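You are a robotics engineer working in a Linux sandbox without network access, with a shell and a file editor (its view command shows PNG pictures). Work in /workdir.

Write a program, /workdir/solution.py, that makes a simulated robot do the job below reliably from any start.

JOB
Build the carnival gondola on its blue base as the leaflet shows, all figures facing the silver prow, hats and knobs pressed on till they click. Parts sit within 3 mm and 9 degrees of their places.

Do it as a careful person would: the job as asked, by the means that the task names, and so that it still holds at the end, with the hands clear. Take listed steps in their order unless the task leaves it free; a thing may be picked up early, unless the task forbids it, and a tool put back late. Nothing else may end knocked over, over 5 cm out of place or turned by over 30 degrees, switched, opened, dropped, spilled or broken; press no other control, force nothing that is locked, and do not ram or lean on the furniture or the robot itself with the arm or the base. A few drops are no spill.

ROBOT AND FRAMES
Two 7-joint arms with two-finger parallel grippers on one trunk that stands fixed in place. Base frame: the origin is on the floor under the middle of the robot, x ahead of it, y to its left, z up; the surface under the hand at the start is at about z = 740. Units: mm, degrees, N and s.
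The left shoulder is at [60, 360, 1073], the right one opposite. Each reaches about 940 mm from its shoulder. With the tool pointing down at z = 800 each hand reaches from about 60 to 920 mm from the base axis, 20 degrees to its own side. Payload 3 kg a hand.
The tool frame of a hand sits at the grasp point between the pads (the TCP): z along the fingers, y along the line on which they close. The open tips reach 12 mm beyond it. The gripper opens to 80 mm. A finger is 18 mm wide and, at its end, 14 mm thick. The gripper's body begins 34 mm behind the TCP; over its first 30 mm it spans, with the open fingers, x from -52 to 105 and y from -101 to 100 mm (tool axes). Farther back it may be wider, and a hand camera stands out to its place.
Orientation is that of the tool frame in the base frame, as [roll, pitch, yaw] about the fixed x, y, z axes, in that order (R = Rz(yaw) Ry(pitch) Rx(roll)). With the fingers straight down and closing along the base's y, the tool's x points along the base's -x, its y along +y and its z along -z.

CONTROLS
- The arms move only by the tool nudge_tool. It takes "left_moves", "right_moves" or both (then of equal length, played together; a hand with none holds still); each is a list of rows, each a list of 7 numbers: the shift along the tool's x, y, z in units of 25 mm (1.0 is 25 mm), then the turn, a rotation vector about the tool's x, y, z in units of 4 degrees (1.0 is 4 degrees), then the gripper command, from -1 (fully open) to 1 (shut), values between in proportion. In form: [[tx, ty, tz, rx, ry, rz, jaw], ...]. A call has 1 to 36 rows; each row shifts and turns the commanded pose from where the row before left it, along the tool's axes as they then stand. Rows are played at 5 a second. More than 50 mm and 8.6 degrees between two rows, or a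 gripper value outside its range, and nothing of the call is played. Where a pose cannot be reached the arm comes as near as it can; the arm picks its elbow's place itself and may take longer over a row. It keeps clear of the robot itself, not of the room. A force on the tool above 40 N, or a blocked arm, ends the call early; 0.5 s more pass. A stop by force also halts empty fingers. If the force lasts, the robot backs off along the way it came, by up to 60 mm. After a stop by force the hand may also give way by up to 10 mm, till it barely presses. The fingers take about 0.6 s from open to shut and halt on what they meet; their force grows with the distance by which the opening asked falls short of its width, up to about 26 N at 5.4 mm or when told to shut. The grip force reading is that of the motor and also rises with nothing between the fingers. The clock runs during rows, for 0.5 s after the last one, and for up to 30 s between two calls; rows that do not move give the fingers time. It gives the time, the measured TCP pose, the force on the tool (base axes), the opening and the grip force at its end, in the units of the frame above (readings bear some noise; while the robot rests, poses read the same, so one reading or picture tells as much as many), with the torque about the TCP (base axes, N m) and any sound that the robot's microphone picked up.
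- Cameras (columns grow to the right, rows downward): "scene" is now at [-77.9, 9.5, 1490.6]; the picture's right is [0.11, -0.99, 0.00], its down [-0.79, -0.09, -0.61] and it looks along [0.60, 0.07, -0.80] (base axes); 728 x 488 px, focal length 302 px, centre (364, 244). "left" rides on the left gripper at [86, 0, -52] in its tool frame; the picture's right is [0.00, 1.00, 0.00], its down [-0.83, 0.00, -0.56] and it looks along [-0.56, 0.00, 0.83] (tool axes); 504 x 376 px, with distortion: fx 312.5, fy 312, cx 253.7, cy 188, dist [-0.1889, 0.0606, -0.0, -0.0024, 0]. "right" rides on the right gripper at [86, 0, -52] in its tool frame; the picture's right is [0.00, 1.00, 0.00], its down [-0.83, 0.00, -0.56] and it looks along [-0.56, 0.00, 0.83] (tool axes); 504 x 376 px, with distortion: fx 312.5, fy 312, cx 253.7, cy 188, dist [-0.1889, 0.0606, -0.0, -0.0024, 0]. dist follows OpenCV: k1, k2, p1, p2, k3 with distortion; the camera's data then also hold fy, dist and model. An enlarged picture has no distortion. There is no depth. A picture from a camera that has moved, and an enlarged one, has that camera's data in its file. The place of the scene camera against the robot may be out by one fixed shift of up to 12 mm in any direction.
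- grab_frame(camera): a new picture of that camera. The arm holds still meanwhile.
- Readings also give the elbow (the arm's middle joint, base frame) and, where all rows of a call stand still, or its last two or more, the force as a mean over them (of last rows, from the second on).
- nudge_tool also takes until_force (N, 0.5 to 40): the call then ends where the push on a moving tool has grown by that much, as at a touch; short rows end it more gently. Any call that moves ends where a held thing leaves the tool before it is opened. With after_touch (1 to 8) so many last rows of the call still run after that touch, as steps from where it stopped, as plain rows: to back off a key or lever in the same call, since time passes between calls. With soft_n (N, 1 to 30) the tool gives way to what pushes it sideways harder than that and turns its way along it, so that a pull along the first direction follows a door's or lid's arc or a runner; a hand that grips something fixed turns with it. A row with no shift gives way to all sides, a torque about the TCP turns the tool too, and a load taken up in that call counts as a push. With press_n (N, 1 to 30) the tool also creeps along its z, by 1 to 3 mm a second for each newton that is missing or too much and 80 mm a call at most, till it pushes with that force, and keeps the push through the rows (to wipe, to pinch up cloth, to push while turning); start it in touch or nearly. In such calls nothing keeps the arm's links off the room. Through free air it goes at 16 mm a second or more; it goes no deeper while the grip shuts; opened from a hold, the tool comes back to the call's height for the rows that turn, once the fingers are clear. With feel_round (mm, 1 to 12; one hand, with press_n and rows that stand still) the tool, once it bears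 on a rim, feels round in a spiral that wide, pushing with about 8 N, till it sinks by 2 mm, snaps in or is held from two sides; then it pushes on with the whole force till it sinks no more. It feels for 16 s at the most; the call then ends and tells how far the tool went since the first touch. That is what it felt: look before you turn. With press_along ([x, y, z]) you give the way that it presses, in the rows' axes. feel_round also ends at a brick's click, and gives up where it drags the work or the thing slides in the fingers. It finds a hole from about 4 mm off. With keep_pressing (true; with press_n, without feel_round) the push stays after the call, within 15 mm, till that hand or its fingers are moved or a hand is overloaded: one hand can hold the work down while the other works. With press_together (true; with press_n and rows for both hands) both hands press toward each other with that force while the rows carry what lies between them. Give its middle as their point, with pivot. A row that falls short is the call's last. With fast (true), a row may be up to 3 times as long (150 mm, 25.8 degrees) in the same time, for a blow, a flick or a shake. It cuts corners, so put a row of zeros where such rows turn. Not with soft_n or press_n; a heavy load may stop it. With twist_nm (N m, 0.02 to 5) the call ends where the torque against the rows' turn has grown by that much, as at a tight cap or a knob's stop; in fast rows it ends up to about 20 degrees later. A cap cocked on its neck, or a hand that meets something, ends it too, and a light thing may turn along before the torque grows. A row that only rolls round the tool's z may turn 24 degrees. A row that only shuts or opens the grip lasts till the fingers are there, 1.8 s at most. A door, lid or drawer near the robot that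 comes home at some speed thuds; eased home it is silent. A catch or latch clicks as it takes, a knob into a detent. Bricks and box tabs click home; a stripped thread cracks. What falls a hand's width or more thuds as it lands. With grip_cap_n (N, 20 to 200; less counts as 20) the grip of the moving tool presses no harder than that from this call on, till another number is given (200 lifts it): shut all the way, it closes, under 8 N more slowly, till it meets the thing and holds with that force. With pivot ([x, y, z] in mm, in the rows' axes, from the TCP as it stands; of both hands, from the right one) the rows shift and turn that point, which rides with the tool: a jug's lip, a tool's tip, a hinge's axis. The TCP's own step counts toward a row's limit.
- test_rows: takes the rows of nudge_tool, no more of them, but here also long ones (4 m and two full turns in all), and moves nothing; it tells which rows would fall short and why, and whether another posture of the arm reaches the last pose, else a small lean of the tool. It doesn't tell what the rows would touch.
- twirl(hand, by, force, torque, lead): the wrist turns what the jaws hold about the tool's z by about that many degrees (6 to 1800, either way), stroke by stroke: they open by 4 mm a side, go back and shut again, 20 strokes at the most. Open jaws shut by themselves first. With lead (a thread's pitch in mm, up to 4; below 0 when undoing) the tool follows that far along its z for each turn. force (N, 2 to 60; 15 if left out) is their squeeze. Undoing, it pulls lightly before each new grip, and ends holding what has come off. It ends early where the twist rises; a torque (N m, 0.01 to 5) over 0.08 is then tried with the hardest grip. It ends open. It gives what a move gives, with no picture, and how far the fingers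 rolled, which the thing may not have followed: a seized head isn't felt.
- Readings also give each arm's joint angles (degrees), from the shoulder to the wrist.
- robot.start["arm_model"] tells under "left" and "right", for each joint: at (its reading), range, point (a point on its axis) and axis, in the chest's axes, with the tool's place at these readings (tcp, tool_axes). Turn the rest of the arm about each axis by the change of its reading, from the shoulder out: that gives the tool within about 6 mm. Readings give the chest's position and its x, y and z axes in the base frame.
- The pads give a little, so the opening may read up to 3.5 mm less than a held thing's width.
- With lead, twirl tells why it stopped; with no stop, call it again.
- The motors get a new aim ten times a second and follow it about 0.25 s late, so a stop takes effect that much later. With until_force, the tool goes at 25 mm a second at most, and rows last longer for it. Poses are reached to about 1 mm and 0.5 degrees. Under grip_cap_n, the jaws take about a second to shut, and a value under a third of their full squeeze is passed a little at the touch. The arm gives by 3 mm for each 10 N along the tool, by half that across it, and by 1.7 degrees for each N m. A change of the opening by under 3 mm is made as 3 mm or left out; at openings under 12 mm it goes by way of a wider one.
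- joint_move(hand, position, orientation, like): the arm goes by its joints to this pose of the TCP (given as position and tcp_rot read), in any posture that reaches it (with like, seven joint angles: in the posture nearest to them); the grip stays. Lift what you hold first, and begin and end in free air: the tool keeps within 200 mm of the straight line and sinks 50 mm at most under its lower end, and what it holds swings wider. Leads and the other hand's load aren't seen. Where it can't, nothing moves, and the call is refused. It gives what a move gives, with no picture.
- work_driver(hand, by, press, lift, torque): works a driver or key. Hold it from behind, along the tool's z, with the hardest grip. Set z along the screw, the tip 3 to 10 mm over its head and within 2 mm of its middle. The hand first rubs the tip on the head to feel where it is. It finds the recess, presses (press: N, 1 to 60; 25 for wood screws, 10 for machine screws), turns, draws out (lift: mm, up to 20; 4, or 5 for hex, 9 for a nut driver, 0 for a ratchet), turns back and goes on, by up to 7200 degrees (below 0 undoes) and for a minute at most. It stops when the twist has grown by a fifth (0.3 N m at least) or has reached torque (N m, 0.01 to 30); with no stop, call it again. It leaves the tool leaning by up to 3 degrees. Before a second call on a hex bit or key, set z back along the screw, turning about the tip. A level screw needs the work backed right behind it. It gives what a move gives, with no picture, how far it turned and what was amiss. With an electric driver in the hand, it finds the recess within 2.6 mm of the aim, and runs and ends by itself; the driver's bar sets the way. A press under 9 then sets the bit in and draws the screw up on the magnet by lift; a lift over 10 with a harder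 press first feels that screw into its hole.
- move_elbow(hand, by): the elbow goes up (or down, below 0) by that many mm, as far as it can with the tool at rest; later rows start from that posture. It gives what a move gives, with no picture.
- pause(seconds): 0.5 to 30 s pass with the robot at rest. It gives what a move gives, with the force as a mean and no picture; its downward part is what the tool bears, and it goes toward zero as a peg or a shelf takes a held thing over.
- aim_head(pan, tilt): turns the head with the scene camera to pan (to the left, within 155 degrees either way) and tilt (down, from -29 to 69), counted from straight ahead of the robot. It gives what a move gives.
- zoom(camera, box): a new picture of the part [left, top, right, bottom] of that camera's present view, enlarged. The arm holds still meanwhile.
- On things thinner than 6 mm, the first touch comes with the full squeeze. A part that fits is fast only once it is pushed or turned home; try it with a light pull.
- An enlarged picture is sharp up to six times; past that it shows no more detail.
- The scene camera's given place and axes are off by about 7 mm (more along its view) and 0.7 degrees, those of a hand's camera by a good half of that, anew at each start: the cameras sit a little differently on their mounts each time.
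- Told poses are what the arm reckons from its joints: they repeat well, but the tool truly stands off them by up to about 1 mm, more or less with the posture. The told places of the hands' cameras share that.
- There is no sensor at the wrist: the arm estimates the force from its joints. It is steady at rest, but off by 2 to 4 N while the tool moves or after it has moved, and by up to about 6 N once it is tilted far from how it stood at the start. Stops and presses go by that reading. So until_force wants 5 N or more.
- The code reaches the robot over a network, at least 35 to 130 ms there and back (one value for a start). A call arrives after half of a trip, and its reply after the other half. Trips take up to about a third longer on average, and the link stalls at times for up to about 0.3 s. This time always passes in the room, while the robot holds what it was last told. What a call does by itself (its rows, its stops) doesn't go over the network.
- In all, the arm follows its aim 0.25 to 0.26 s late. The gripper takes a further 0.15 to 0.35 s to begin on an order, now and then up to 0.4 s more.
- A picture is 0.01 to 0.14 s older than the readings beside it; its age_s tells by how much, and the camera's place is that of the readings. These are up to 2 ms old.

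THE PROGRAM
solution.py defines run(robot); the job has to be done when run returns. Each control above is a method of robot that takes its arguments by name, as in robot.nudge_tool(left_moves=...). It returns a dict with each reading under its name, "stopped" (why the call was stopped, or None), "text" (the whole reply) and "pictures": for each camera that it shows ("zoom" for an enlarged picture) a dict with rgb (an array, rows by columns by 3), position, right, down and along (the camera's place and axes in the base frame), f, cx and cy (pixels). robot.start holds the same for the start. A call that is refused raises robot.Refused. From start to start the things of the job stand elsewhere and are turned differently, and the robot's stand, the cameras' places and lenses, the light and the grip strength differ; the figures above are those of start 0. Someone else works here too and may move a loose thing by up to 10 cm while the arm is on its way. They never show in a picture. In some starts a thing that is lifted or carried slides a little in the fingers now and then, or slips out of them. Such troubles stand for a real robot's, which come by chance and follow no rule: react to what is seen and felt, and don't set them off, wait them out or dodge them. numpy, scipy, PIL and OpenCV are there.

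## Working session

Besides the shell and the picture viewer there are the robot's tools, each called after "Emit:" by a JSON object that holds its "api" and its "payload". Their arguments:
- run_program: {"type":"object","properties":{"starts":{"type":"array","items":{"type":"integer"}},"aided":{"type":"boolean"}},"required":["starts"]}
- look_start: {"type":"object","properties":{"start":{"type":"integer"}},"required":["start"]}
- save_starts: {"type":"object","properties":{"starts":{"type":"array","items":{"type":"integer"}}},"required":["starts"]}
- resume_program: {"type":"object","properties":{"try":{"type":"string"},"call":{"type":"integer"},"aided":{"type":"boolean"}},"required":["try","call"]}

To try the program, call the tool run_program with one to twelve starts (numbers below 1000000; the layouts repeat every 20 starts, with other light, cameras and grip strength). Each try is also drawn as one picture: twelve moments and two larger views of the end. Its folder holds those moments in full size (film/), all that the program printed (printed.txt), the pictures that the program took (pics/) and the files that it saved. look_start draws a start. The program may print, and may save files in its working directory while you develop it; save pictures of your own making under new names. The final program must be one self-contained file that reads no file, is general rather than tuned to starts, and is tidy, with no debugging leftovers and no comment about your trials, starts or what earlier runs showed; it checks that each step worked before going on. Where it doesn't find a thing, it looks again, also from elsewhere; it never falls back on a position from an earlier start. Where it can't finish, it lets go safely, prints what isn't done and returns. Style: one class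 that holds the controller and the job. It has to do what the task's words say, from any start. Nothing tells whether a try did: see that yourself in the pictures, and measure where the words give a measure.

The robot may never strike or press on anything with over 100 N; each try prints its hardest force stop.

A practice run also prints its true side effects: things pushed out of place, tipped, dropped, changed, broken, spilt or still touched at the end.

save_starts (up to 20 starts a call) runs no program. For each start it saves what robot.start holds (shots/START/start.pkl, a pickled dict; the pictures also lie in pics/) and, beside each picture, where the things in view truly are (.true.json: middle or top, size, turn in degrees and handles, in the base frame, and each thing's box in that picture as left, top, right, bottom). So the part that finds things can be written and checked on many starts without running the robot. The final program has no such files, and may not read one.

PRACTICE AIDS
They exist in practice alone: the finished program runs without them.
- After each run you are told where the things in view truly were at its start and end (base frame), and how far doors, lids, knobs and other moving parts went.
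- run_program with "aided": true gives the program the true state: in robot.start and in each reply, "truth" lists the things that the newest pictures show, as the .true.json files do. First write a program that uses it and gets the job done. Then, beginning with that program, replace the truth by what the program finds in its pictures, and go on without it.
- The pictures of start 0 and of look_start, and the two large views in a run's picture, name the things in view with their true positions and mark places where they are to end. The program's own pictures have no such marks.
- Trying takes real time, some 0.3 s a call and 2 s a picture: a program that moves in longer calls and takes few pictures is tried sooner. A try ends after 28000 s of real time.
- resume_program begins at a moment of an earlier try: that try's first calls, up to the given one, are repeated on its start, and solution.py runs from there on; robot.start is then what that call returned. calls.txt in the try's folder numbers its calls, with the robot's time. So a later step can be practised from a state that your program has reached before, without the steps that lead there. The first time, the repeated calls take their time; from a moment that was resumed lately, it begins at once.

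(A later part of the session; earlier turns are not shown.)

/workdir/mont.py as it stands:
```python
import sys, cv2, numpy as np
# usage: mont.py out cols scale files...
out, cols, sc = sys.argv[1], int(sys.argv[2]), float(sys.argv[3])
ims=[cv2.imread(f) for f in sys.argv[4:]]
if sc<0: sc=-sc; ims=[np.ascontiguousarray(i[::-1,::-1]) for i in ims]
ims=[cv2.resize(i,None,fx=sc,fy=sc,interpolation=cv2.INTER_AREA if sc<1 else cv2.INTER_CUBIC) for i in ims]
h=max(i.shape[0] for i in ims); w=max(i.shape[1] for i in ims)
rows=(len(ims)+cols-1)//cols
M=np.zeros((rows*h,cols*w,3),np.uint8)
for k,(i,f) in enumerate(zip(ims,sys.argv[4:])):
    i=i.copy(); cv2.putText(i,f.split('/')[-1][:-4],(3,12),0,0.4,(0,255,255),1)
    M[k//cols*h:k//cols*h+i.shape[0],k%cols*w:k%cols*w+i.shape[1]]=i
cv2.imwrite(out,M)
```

View /tmp/m.png

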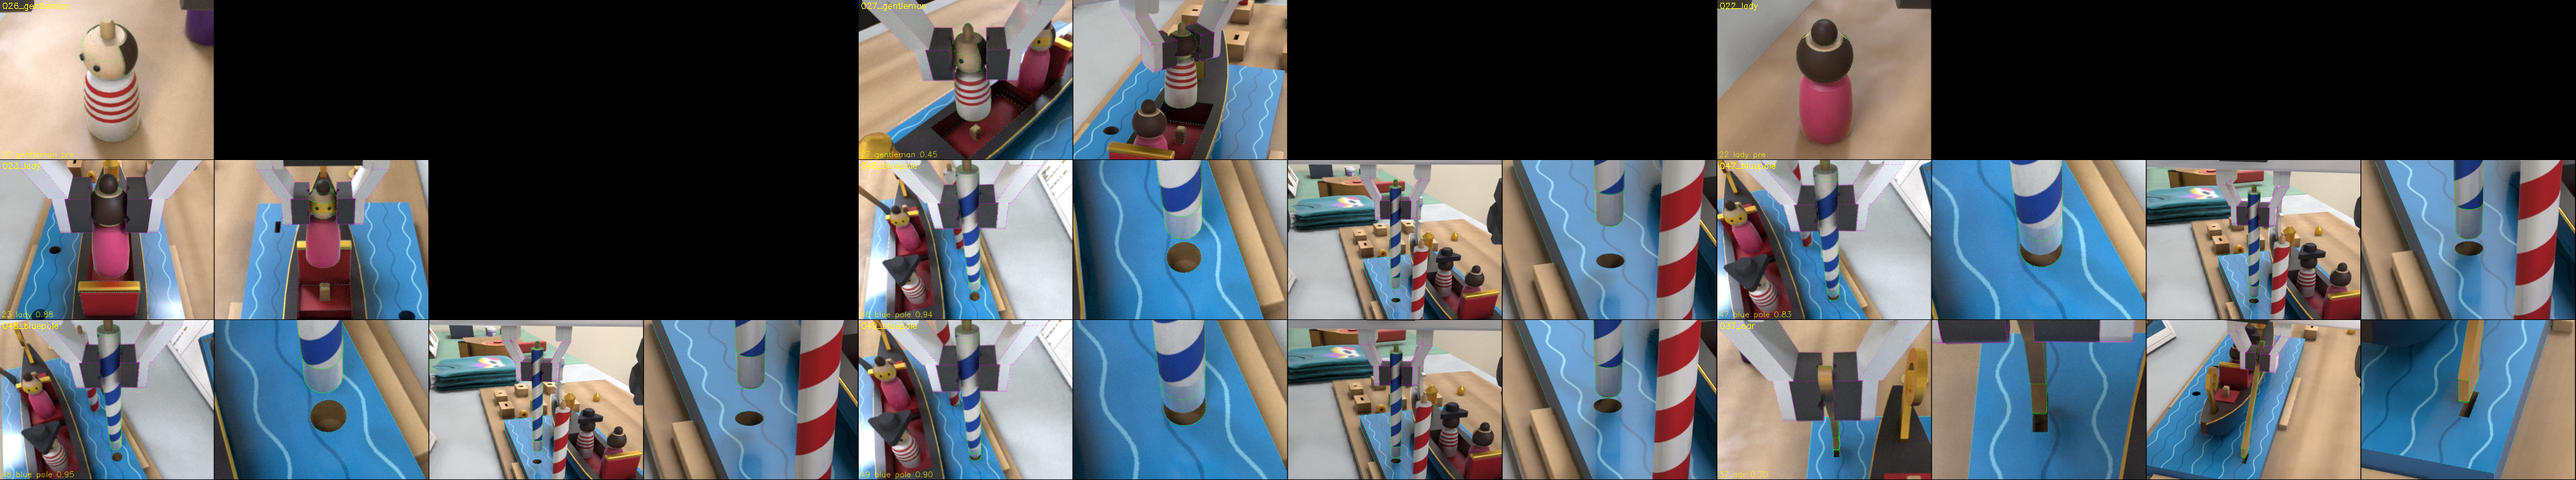

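```bash
cd /workdir && cat > dev/lg.sh <<'E'
#!/bin/sh
# dev/lg.sh RUN 'part' [n] : the log of one part
awk -v p="PLAN $2" 'index($0,"PLAN")==1{on=index($0,p)==1} on' /workdir/runs/$1/log.txt | grep -v "as much as was asked" | sed 's/np.float64(\([0-9]*\.[0-9]\)[0-9]*)/\1/g; s/  */ /g; s/\(\.[0-9]\)[0-9]\([] ]\)/\1\2/g' | cut -c1-150 | uniq | head -${3:-40}
E
chmod +x dev/lg.sh; dev/lg.sh 015_start20 oar 22; echo; dev/lg.sh 015_start32 oar 10; echo; dev/lg.sh 015_start27 curl; dev/lg.sh 015_start27 comb;echo;  dev/lg.sh 015_start29 "blue pole";  dev/lg.sh 015_start29 "curl"; dev/lg.sh 015_start29 "lantern" 8; dev/lg.sh 015_start32 curl; dev/lg.sh 015_start23 "black hat" 9; dev/lg.sh 015_start39 "second knob"; for k in 20 21 23 25 27 29 32 39; do grep "PLAN oar" runs/015_start$k/log.txt | head -1; done
```

```text
PLAN oar direct right 3.7 24 8 tilts [5, 7] call 495
 pregrasp 0.7 [-0.5 -0.7 0.4 ] (0.9, 0.1)
 grip 3.8 [-0.0 -0.0 0.1 -0.1 0.1 -0.0]
 size_up 0.8 [0.6 0.8 0.8 0.8 0.8 0.8 0.8 0.9 ] moved [-0.4 1.0 -0.5 1.0 -0.0 0.2] rel [-0.6 1.5 30.9 1.0 0.1 0.1]
 size_up 0.7 [0.6 0.7 0.8 0.8 0.8 0.8 0.8 0.9 ] moved [-0.1 0.1 0.0 0.1 -0.0 0.1 ] rel [ 0.1 -0.6 18.0 0.3 -0.0 0.2]
 in -1.0 [-0.0 0.4 1.1 -0.0 -0.0 -0.0] [0.4, -1.9, 6.3]
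 size_up 0.6 [0.4 0.4 0.8 0.8 0.8 0.9 0.8 0.8] moved [17.8 -0.3 -7.7 -0.3 -9.7 -0.4] rel [17.4 -0.4 -7.7 -0.5 -9.7 -0.4]
 NOT DONE oar 10.5 9.8 t 802.5
 inspect oar 2 0.3 [488.5 185.3 764.6 60.1 -58.4 47.3 ]
 inspect oar 3 0.8 [486.5 169.7 754.9 1.3 2. -90.4 ]
PLAN oar direct right 4.6 12 12 tilts [28, 30] call 544
 pregrasp 1.0 [ 0.2 -0.5 0.2] (0.6, 0.0)
 grip 3.2 [ 0.4 0.4 0.1 0.0 -0.1 -0.1 ]
 no observer no place to look from
 size_up 0.8 [0.7 0.7 0.8 0.8] moved [ 1.1 -0.4 1.3 0.5 -0.4 0.6] rel [ 1.0 0.3 33.3 0.5 -0.5 0.5]
 size_up 0.8 [0.7 0.7 0.8 0.6] moved [ 0.1 0.0 -0.0 -0.0 -0.0 -0.0] rel [-0.1 -0.5 17.8 -0.0 -0.0 -0.0]
 in 14.5 [ 6.5 -0.1 -12.6 -0.0 -0.3 -0.1] [-0.3, 2.2, 0.4]
 size_up 0.8 [0.7 0.7 0.8 0.8] moved [ 0.2 -0.1 -0.2 0.0 -0. 0.0] rel [ 0.1 -0.7 28.7 -0.0 -0.1 0.1]
 size_up 0.8 [0.7 0.7 0.8 0.6] moved [-0.2 0.0 0.2 -0.0 0.1 -0.0] rel [ 0.0 -0.6 18.2 -0.0 -0.1 -0.0]
 in 14.5 [ 6.9 0.3 -12.6 -0.0 -0.1 0.0] [-1.8, 2.0, -0.3]
 size_up 0.8 [0.7 0.7 0.8 0.8] moved [-0.3 0. 0.2 0.0 0.2 0.0] rel [ 0.3 -0.6 27.9 0.1 -0.1 0.0]
 size_up 0.8 [0.7 0.7 0.8 0.7 ] moved [-0.1 0.0 0.0 -0.0 0.0 -0.0] rel [ 0.7 -0.6 18.2 0.2 -0.6 -0.0]

PLAN oar direct right 3.0 24 12 tilts [27, 30] call 460
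 pregrasp 1.0 [ 0.7 -0.2 0.0] (0.8, 0.1)
 grip 3.2 [ 0.1 -0.3 -0.3 0.1 0.1 -0.0]
 no observer no place to look from
 size_up 0.9 [0.8 0.7 0.8 0.8] moved [ 1.6 -0.0 1.1 -0.9 -0.6 -0.8] rel [ 1.6 -0.1 33.0 -1. -0.5 -0.8]
 size_up 0.9 [0.8 0.7 0.8 0.7] moved [ 0.0 -0.0 0.3 -0.0 -0.0 -0.0] rel [-0.5 0.3 18.6 -0.2 -0.1 -0.1 ]
 in 13.5 [ 6.2 -0.8 -12.0 0.2 0.0 0.1] [-1.8, -1.6, 0.8]
 size_up 0.9 [0.8 0.8 0.8 0.8] moved [-2.3 0.2 1.4 0.0 2.1 0.0] rel [-2.4 -0.2 29.1 -0.2 2.0 0.0]
 size_up 0.8 [0.8 0.7 0.8 0.7] moved [ 0.2 -0.1 -0.4 -0.0 -0.1 -0.0] rel [ 0.3 -0.6 17.5 -0.2 -0.2 -0.1 ]
 in 13.9 [ 7.3 -0.7 -11.7 -0.1 -0.1 -0.0] [-0.6, -1.9, 1.1]

PLAN curl direct left 0.1 24 24 tilts [0, 0] call 161
 pregrasp 1.1 [-0.3 0.4 0.0] (0.5, 0.0)
 grip 4.0 [ 0.1 -0.0 -0.2 0.0 -0.2 -0.0]
 # 174 joint_move ['stopped (left hand): the held thing left the tool; the commanded pose is now the measured one']
TROUBLE the curl slipped out of the fingers
 spot curl [0.2 0.9]
 inspect curl 2 1.1 [ 528.4 -204.3 763.5 56.8 50.0 -87.2]
PLAN curl regrip left 1.8 31 25 tilts [0, 0] call 190
 pregrasp 1.0 [0.6 0.3 0.1] (0.7, 0.0)
 grip 3.6 [-0.0 -0.1 -0.3 0.0 -0.1 -0.0]
 inspect curl 2 0.9 [347.5 -94.7 757.3 69.8 58.6 -80.7]
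PLAN curl direct left 2.2 24 24 tilts [44, 38] call 216
 pregrasp 1.2 [-0.3 0.2 0.4] (0.6, 0.2)
 grip 4.0 [-0.2 -0.1 -0.8 -0.2 0.0 0.0]
 size_up 1.0 [0.8 0.8 0.7 0.8 0.6 0.6 0.7 0.7] moved [ 0.0 -0.0 -0.1 0.2 0.3 -0.2] rel [ 0.2 0.0 33.8 -0.2 0.5 0.0]
 size_up 1.0 [0.8 0.8 0.7 0.8 0.5 0.6 0.7 0.7] moved [-0.4 0.0 0.0 0.0 0.5 0.0] rel [-0.6 0. 20.6 -0.4 0.5 0.1]
 in -0.2 [ 0.0 0.2 0.2 -0.0 0.0 -0.2] [-2.5, 4.1, 5.9]
 size_up 1.0 [0.7 0.7 0.8 0.8 0.4 0.6 0.7 0.7] moved [-2.0 0.2 1.6 -0.8 1.3 0.7] rel [-0.1 0.1 0.4 -0.3 1.3 1.0]
 DONE curl 0.7 1.8 t 353.5
PLAN comb direct right 0.0 24 24 tilts [2, 0] call 250
 pregrasp 0.9 [-0.4 -0.6 -0.0] (0.7, 0.1)
 grip 4.0 [ 0.0 -0.5 -0.4 0.0 -0.1 -0.0]
 size_up 0.8 [0.6 0.7 0.6 0.7 0.6 0.6 0.7 0.8] moved [-7.6 0.7 -6.3 0.2 13.2 -0.6] rel [-7.5 1.5 28.1 0.1 13.4 -0.3]
 size_up 0.7 [0.6 0.7 0.5 0.7 0.4 0.7 0.7 0.8] moved [-2.3 0.1 -1.7 0.0 -0.0 -0.2] rel [-2.6 -0.0 19.1 -0.0 -0.2 -0.5]
 in 9.3 [ 2.3 -0.3 -9.0 0.0 0.0 0.0] [-0.6, 0.9, 3.2]
 size_up 0.7 [0.4 0.4 0.6 0.8 0.4 0.7 0.7 0.8] moved [ 2.0 -0.2 -1.4 -0.3 -2.4 -0.8 ] rel [ 1.2 -0.8 28.2 -0.5 -2.8 -1.0]
 size_up 0.6 [0.4 0.4 0.5 0.6 0.4 0.8 0.7 0.8] moved [ 5.5 0.1 -1.8 0.1 -5.6 0.1] rel [ 4.4 -0.6 17.4 -0.1 -5.6 0.4]
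 in 7.9 [-0.4 0.1 -7.9 0.0 -0.4 0.0] [1.4, 1.8, 2.6]
 size_up 0.5 [0.4 0.4 0.4 0.8 0.4 0.7 0.7 0.8] moved [-1.3 0.3 -1. 0.1 0.3 0.2 ] rel [-1.6 -0.4 28.2 0.1 0.1 0.5]
 size_up 0.6 [0.5 0.7 0.4 0.7 0.4 0.7 0.7 0.8] moved [-0.1 0.1 0.3 0.7 0.1 1.2] rel [ 1.3 -0.3 19.2 0.5 -0.5 1.5]
 in 5.6 [ 0.1 0.3 -5.6 0.1 -0.0 -0.0] [1.4, 0.2, 3.3]
 size_up 0.9 [0.6 0.7 0.6 0.8 0.5 0.7 0.7 0.8] moved [-0.0 -0.2 -1.3 -0.5 -1.3 -0.6] rel [ 0.0 -1.8 28.6 -0.8 -1.7 -0.6]
 size_up 0.8 [0.6 0.7 0.6 0.7 0.4 0.7 0.7 0.8] moved [-0.0 -0.0 0.3 -0.0 -2.0 0.1] rel [ 1.7 -0.7 19.3 -0.4 -2.6 0.2]
 in -0.6 [ 0.9 0.2 0.7 -0.1 -0.0 -0.1] [-0.8, 0.9, 6.0]
 size_up 0.8 [0.5 0.7 0.7 0.7 0.5 0.8 0.7 0.7] moved [-0.4 -0.6 1.9 -0.6 1.3 0.7] rel [-1.1 -0.2 0.7 -0.5 1.3 0.7]
 DONE comb 0.6 1.6 t 438.8

PLAN blue pole direct right 0.0 31 31 tilts [0, 0] call 1505
 pregrasp 1.1 [-0.3 -0.9 0.0] (0.9, 0.0)
 grip 10.7 [-0.0 -0.5 -0.1 -0.1 0.1 -0.1]
 size_up 0.9 [0.5 0.7 0.6 0.7 0.7 0.9 0.7 0.8] moved [ 1.2 0.3 -1.2 0.3 -0.5 8.9] rel [ 0.8 -0.1 30.9 0.2 -0.5 -0. ]
 size_up 0.8 [0.5 0.6 0.5 0.6 0.7 0.9 0.8 0.8] moved [-2.7 -1.3 -1.6 -0.3 1.0 -1.1] rel [-3.2 -1.8 17.3 -0.5 1.0 -0. ]
 in 10.9 [ -0.1 -0.1 -10.9 0.2 0.1 -0.0] [0.4, -1.1, 2.8]
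 size_up 0.9 [0.5 0.7 0.6 0.7 0.8 0.9 0.8 0.8] moved [ 2.4 1.1 1.4 0.3 -0.6 -3.4] rel [ 2.0 1.9 29.8 0.7 -0.6 0. ]
 size_up 0.9 [0.5 0.6 0.6 0.7 0.7 0.9 0.8 0.8] moved [-2.2 -1.5 -1.4 -0.3 0.4 1.2] rel [-3.1 -1.4 16.9 -0.3 0.6 0. ]
 in 11.0 [ 0.3 -0.4 -11.0 -0.2 -0.1 -0.2] [-0.2, 1.1, 2.2]
 size_up 0.9 [0.5 0.7 0.6 0.7 0.8 0.9 0.8 0.8] moved [ 2.2 1.5 1.4 0.4 -0.4 -2.4] rel [ 1.6 1.6 29.9 0.4 -0.2 0. ]
 size_up 0.9 [0.5 0.7 0.6 0.6 0.7 0.9 0.8 0.8] moved [-0.2 -0.2 -0.0 0. -0.0 -3.7] rel [-0.2 0.4 18.4 0.0 0.0 -0. ]
 in -1.3 [-0.0 -0.1 1.3 -0.0 0.1 0.4] [0.1, -1.0, 9.1]
 size_up 0.9 [0.5 0.7 0.7 0.7 0.7 0.9 0.7 0.7] moved [-0.5 -0.0 -0.6 -0.1 0.2 13.9] rel [-0.0 0.2 -0.8 -0.0 0.1 -0. ]
 DONE blue pole 0.9 0.1 t 2178.5
PLAN curl direct left 0.1 24 24 tilts [7, 8] call 269
 pregrasp 1.1 [-0.7 0.3 -0.1] (0.7, 0.0)
 grip 4.1 [ 0.0 0.1 0.1 -0.0 -0.1 -0.0]
 size_up 0.9 [0.7 0.8 0.7 0.7 0.5 0.6 0.6 0.7] moved [ 1.6 0.1 -3.3 0.0 -1.1 0.0] rel [ 1.5 -0.0 30.2 -0.1 -1. 0.0]
 size_up 1.0 [0.8 0.8 0.7 0.8 0.5 0.7 0.6 0.7] moved [-0.0 -0.0 -0.0 -0.0 -4.3 0.2] rel [ 0.6 0.0 20.2 -0.3 -4.2 0.4]
 in 4.3 [-0.8 0.1 -4.3 0.0 -0.0 -0.2] [1.5, 1.4, 3.1]
 size_up 0.9 [0.7 0.8 0.7 0.7 0.5 0.7 0.6 0.7] moved [-0.4 -0.1 0.4 -0.1 1.0 0.1] rel [-0.5 0.1 0.0 0.0 0.8 0.0]
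 DONE curl 0.2 0.9 t 444.0
PLAN lantern direct right 0.2 34 34 tilts [8, 8] call 377
 pregrasp 1.0 [-0.6 -0.2 0.5] (0.8, 0.6)
 grip 12.9 [-0.5 -0.1 -0.2 -0.0 -0.1 0.1]
 size_up 0.8 [0.6 0.6 0.5 0.7] moved [-0.6 -0.0 0.7 0.0 0.2 -0.6] rel [-1.8 0. 32.7 0.1 0.1 -0.9]
 size_up 0.8 [0.7 0.7 0.5 0.7] moved [0.0 0.1 0.0 0.2 0.1 1.0] rel [ 2.5 -0.3 19.2 0.3 0.0 1.1]
 in 0.7 [-0.2 -0.4 -0.7 0.0 0.0 -0.1] [-2.0, 1.4, 9.4]
 size_up 0.8 [0.6 0.7 0.5 0.7] moved [ 0.7 -0.3 0.8 -0.0 0.2 0.0] rel [ 2.0 -0.1 0.9 0.0 0.5 0.1]
 DONE lantern 2.4 0.5 t 581.5
PLAN curl direct left 0.0 24 24 tilts [6, 0] call 141
 pregrasp 0.9 [-0.2 0.5 -0.5] (0.8, 0.5)
 grip 4.0 [ 0.2 -0.2 -0.1 -0.0 -0.0 0.0]
 size_up 1.0 [0.8 0.8 0.7 0.8 0.4 0.7 0.7 0.7] moved [-1.8 -0.2 -2.2 0.0 5.9 0.2] rel [-2.3 0.2 31.2 -0.2 6.1 0.6]
 size_up 0.9 [0.7 0.7 0.7 0.8 0.5 0.7 0.7 0.7] moved [-0.2 0.1 0.1 -0. -0.3 -0.2] rel [-0.4 -0.2 20.3 -0.3 -0.5 -0.2]
 in 0.0 [-0.2 0.4 0.0 0.3 -0.1 0.2] [0.9, 3.8, 8.0]
 size_up 0.9 [0.7 0.7 0.7 0.8 0.5 0.7 0.6 0.7] moved [-0.9 0.1 0.3 -0.2 0.7 0.3] rel [-0.7 0.0 -0.1 -0.2 0.6 0.4]
 DONE curl 0.5 0.8 t 231.0
PLAN black hat direct left 0.1 45 45 tilts [0, 0] call 451
 pregrasp 1.0 [-0.8 1.8 1.6] (2.5, 0.1)
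 grip 23.6 [ 0.3 0.3 -0.6 0.0 0.0 -0.0]
 size_up 0.9 [0.6 0.7 0.6 0.6] moved [ 0.4 -1.6 -1.3 -0.0 -0.0 -0.2] rel [ 0.0 -2.4 25.4 0.1 -0.2 0.1]
 # 475 nudge_tool ['stopped in row 5 (left hand): the held thing left the tool; the commanded pose is now the measured one']
TROUBLE the black hat slipped out of the fingers
 spot black hat [0.6 0.3 0.3 0.5 0.5 0.3 0. 0. 0. 0. ]
 inspect black hat 2 0.4 [ 587.4 -383.7 756.6 7.7 153.3 -87.7]
 inspect black hat 3 0.3 [ 588.3 -405.2 768.1 -44.0 131.1 81.7 ]
PLAN second knob direct left 4.0 34 34 tilts [30, 60] call 579
 pregrasp 1.0 [-0.3 -1.3 0.1] (1.3, 0.2)
 grip 13.2 [-0.0 0.0 -0.8 -0.1 -0.0 -0.1]
 REFUSED 594 joint_move it found no way there; nothing moved
TROUBLE it found no way there; nothing moved
TROUBLE no clear way
Traceback (most recent call last):
 File "solution.py", line 1811, in run
 try: j.build()
 ~~~~~~~^^
 File "solution.py", line 1720, in build
 self.let_go()
 ~~~~~~~~~~~^^
 File "solution.py", line 1706, in let_go
 self.set_down(hand, shift(*self.free_places(part)[0] - [*middle_of(part)[:2], lowest]) @ part.pose, self.width(hand) + 20)
 ~~~~~~~~~~~~~^^^^^^^^^^^^^^^^^^^^^^^^^^^^^^^^^^^^^^^^^^^^^^^^^^^^^^^^^^^^^^^^^^^^^^^^^^^^^^^^^^^^^^^^^^^^^^^^^^^^^^^^^^^^^
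 File "solution.py", line 1669, in set_down
 self.travel(hand, shift(z=20) @ tool)
 ~~~~~~~~~~~^^^^^^^^^^^^^^^^^^^^^^^^^^
 File "solution.py", line 1193, in travel
 raise RuntimeError("no clear way")
RuntimeError: no clear way
END not done: ['second knob'] t 843.1 cpu 91
PLAN oar direct right 3.79 24 8 tilts [5, 7] call 495
PLAN oar direct right 2.54 24 12 tilts [20, 22] call 557
PLAN oar direct right 3.0 24 12 tilts [27, 30] call 616
PLAN oar direct right 3.02 24 12 tilts [27, 30] call 469
PLAN oar direct right 2.49 24 12 tilts [12, 15] call 546
PLAN oar direct right 1.28 24 24 tilts [3, 0] call 1418
PLAN oar direct right 3.0 24 12 tilts [27, 30] call 460
PLAN oar direct right 2.48 24 12 tilts [12, 15] call 443
```

```bash
cd /workdir && python mont.py /tmp/m.png 1 0.75 $(ls runs/015_start20/show/*oar* | sed -n '2p') $(ls runs/015_start27/show/*comb* | sed -n '2p;4p') $(ls runs/015_start29/show/*blue* | sed -n '3p')
```

```text
(no output)
```

View /tmp/m.png

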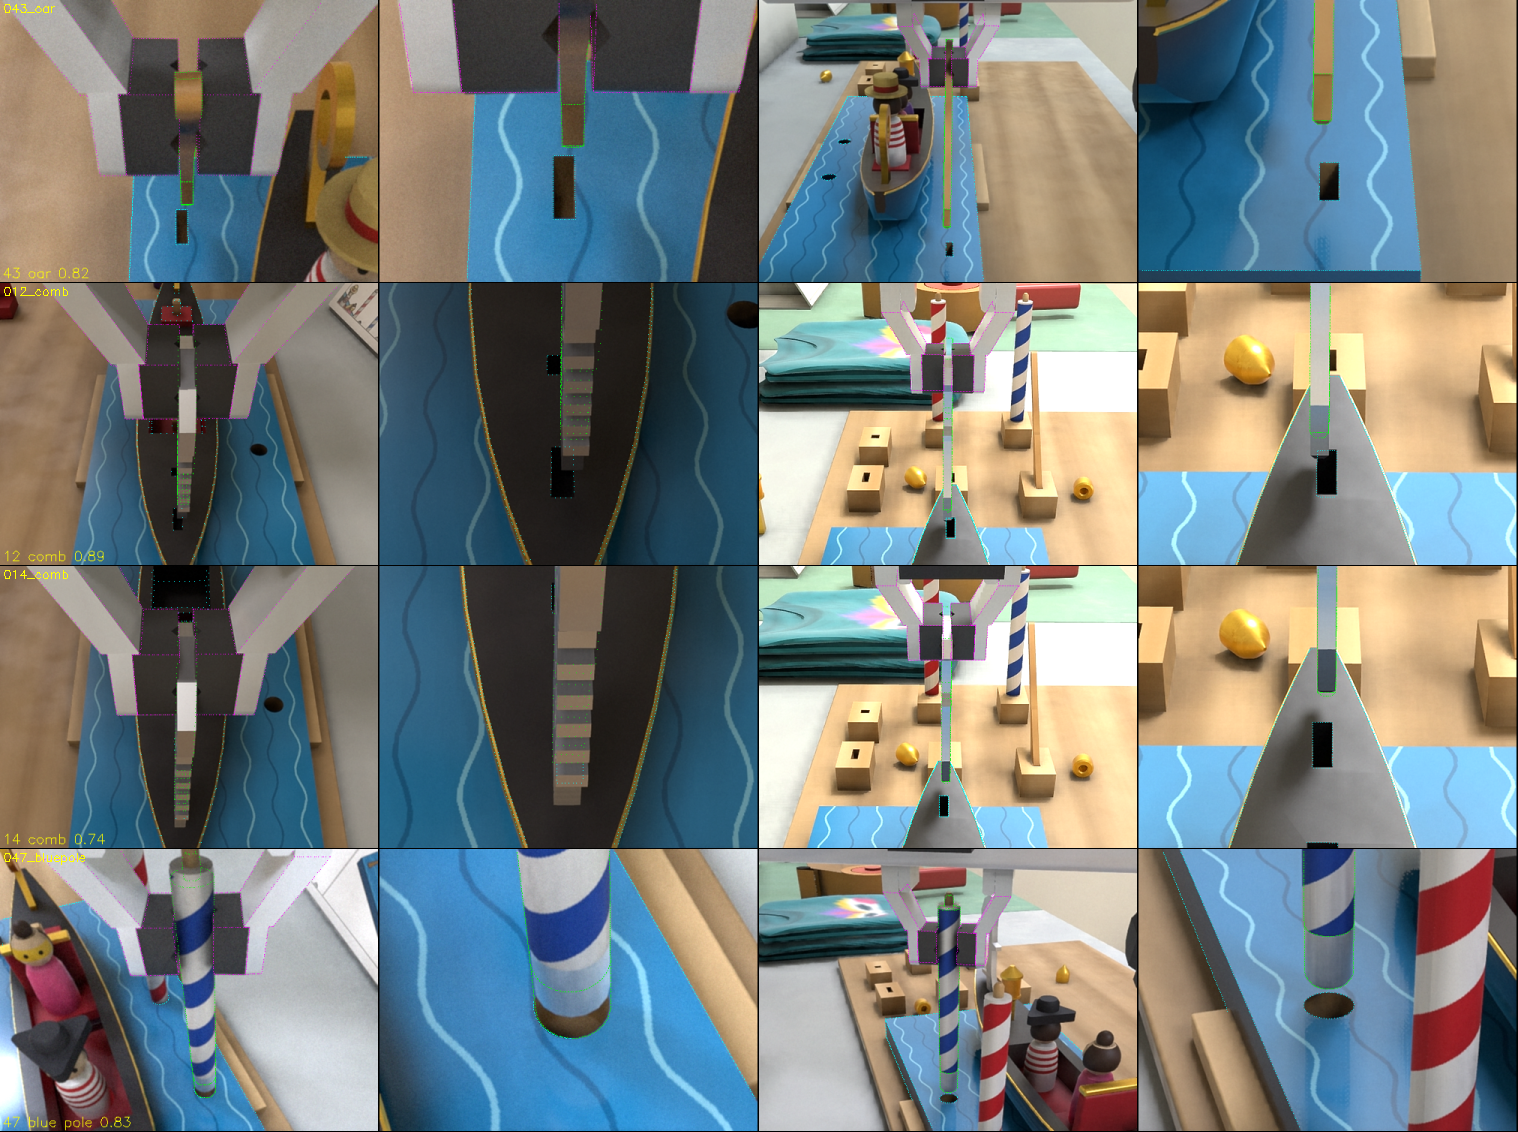

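```bash
cd /workdir && wc src/*.py dev/*.py && cat build.sh
```

```text
   195    960   7274 src/1_geom.py
   217   1628  11340 src/2_models.py
   188   1177   9506 src/3_vision.py
   298   1841  14776 src/3b_search.py
   169   1081   8476 src/4_arm.py
   709   4447  39568 src/6_job.py
    87    344   5567 dev/ba.py
    27    105   1643 dev/collect.py
    10     39    484 dev/ed.py
    28    122   1574 dev/ev_plan.py
    24     85   1523 dev/ev_rec.py
    16     71   1036 dev/ev_sur.py
    59    168   3564 dev/exp0.py
    34    128   2506 dev/exp1.py
    37    133   2924 dev/fit_hull_finger.py
    93    275   7084 dev/fit_parts.py
    17     52   1140 dev/main.py
    21     87   1239 dev/rec.py
    19     85   1108 dev/rp.py
     8     28    404 dev/show_rec.py
    71    268   4361 dev/t.py
  2327  13124 127097 total
#!/bin/sh
cd /workdir; cat src/*.py "$@" > solution.py; python -c "import ast;ast.parse(open('solution.py').read())"; wc -l solution.py
```

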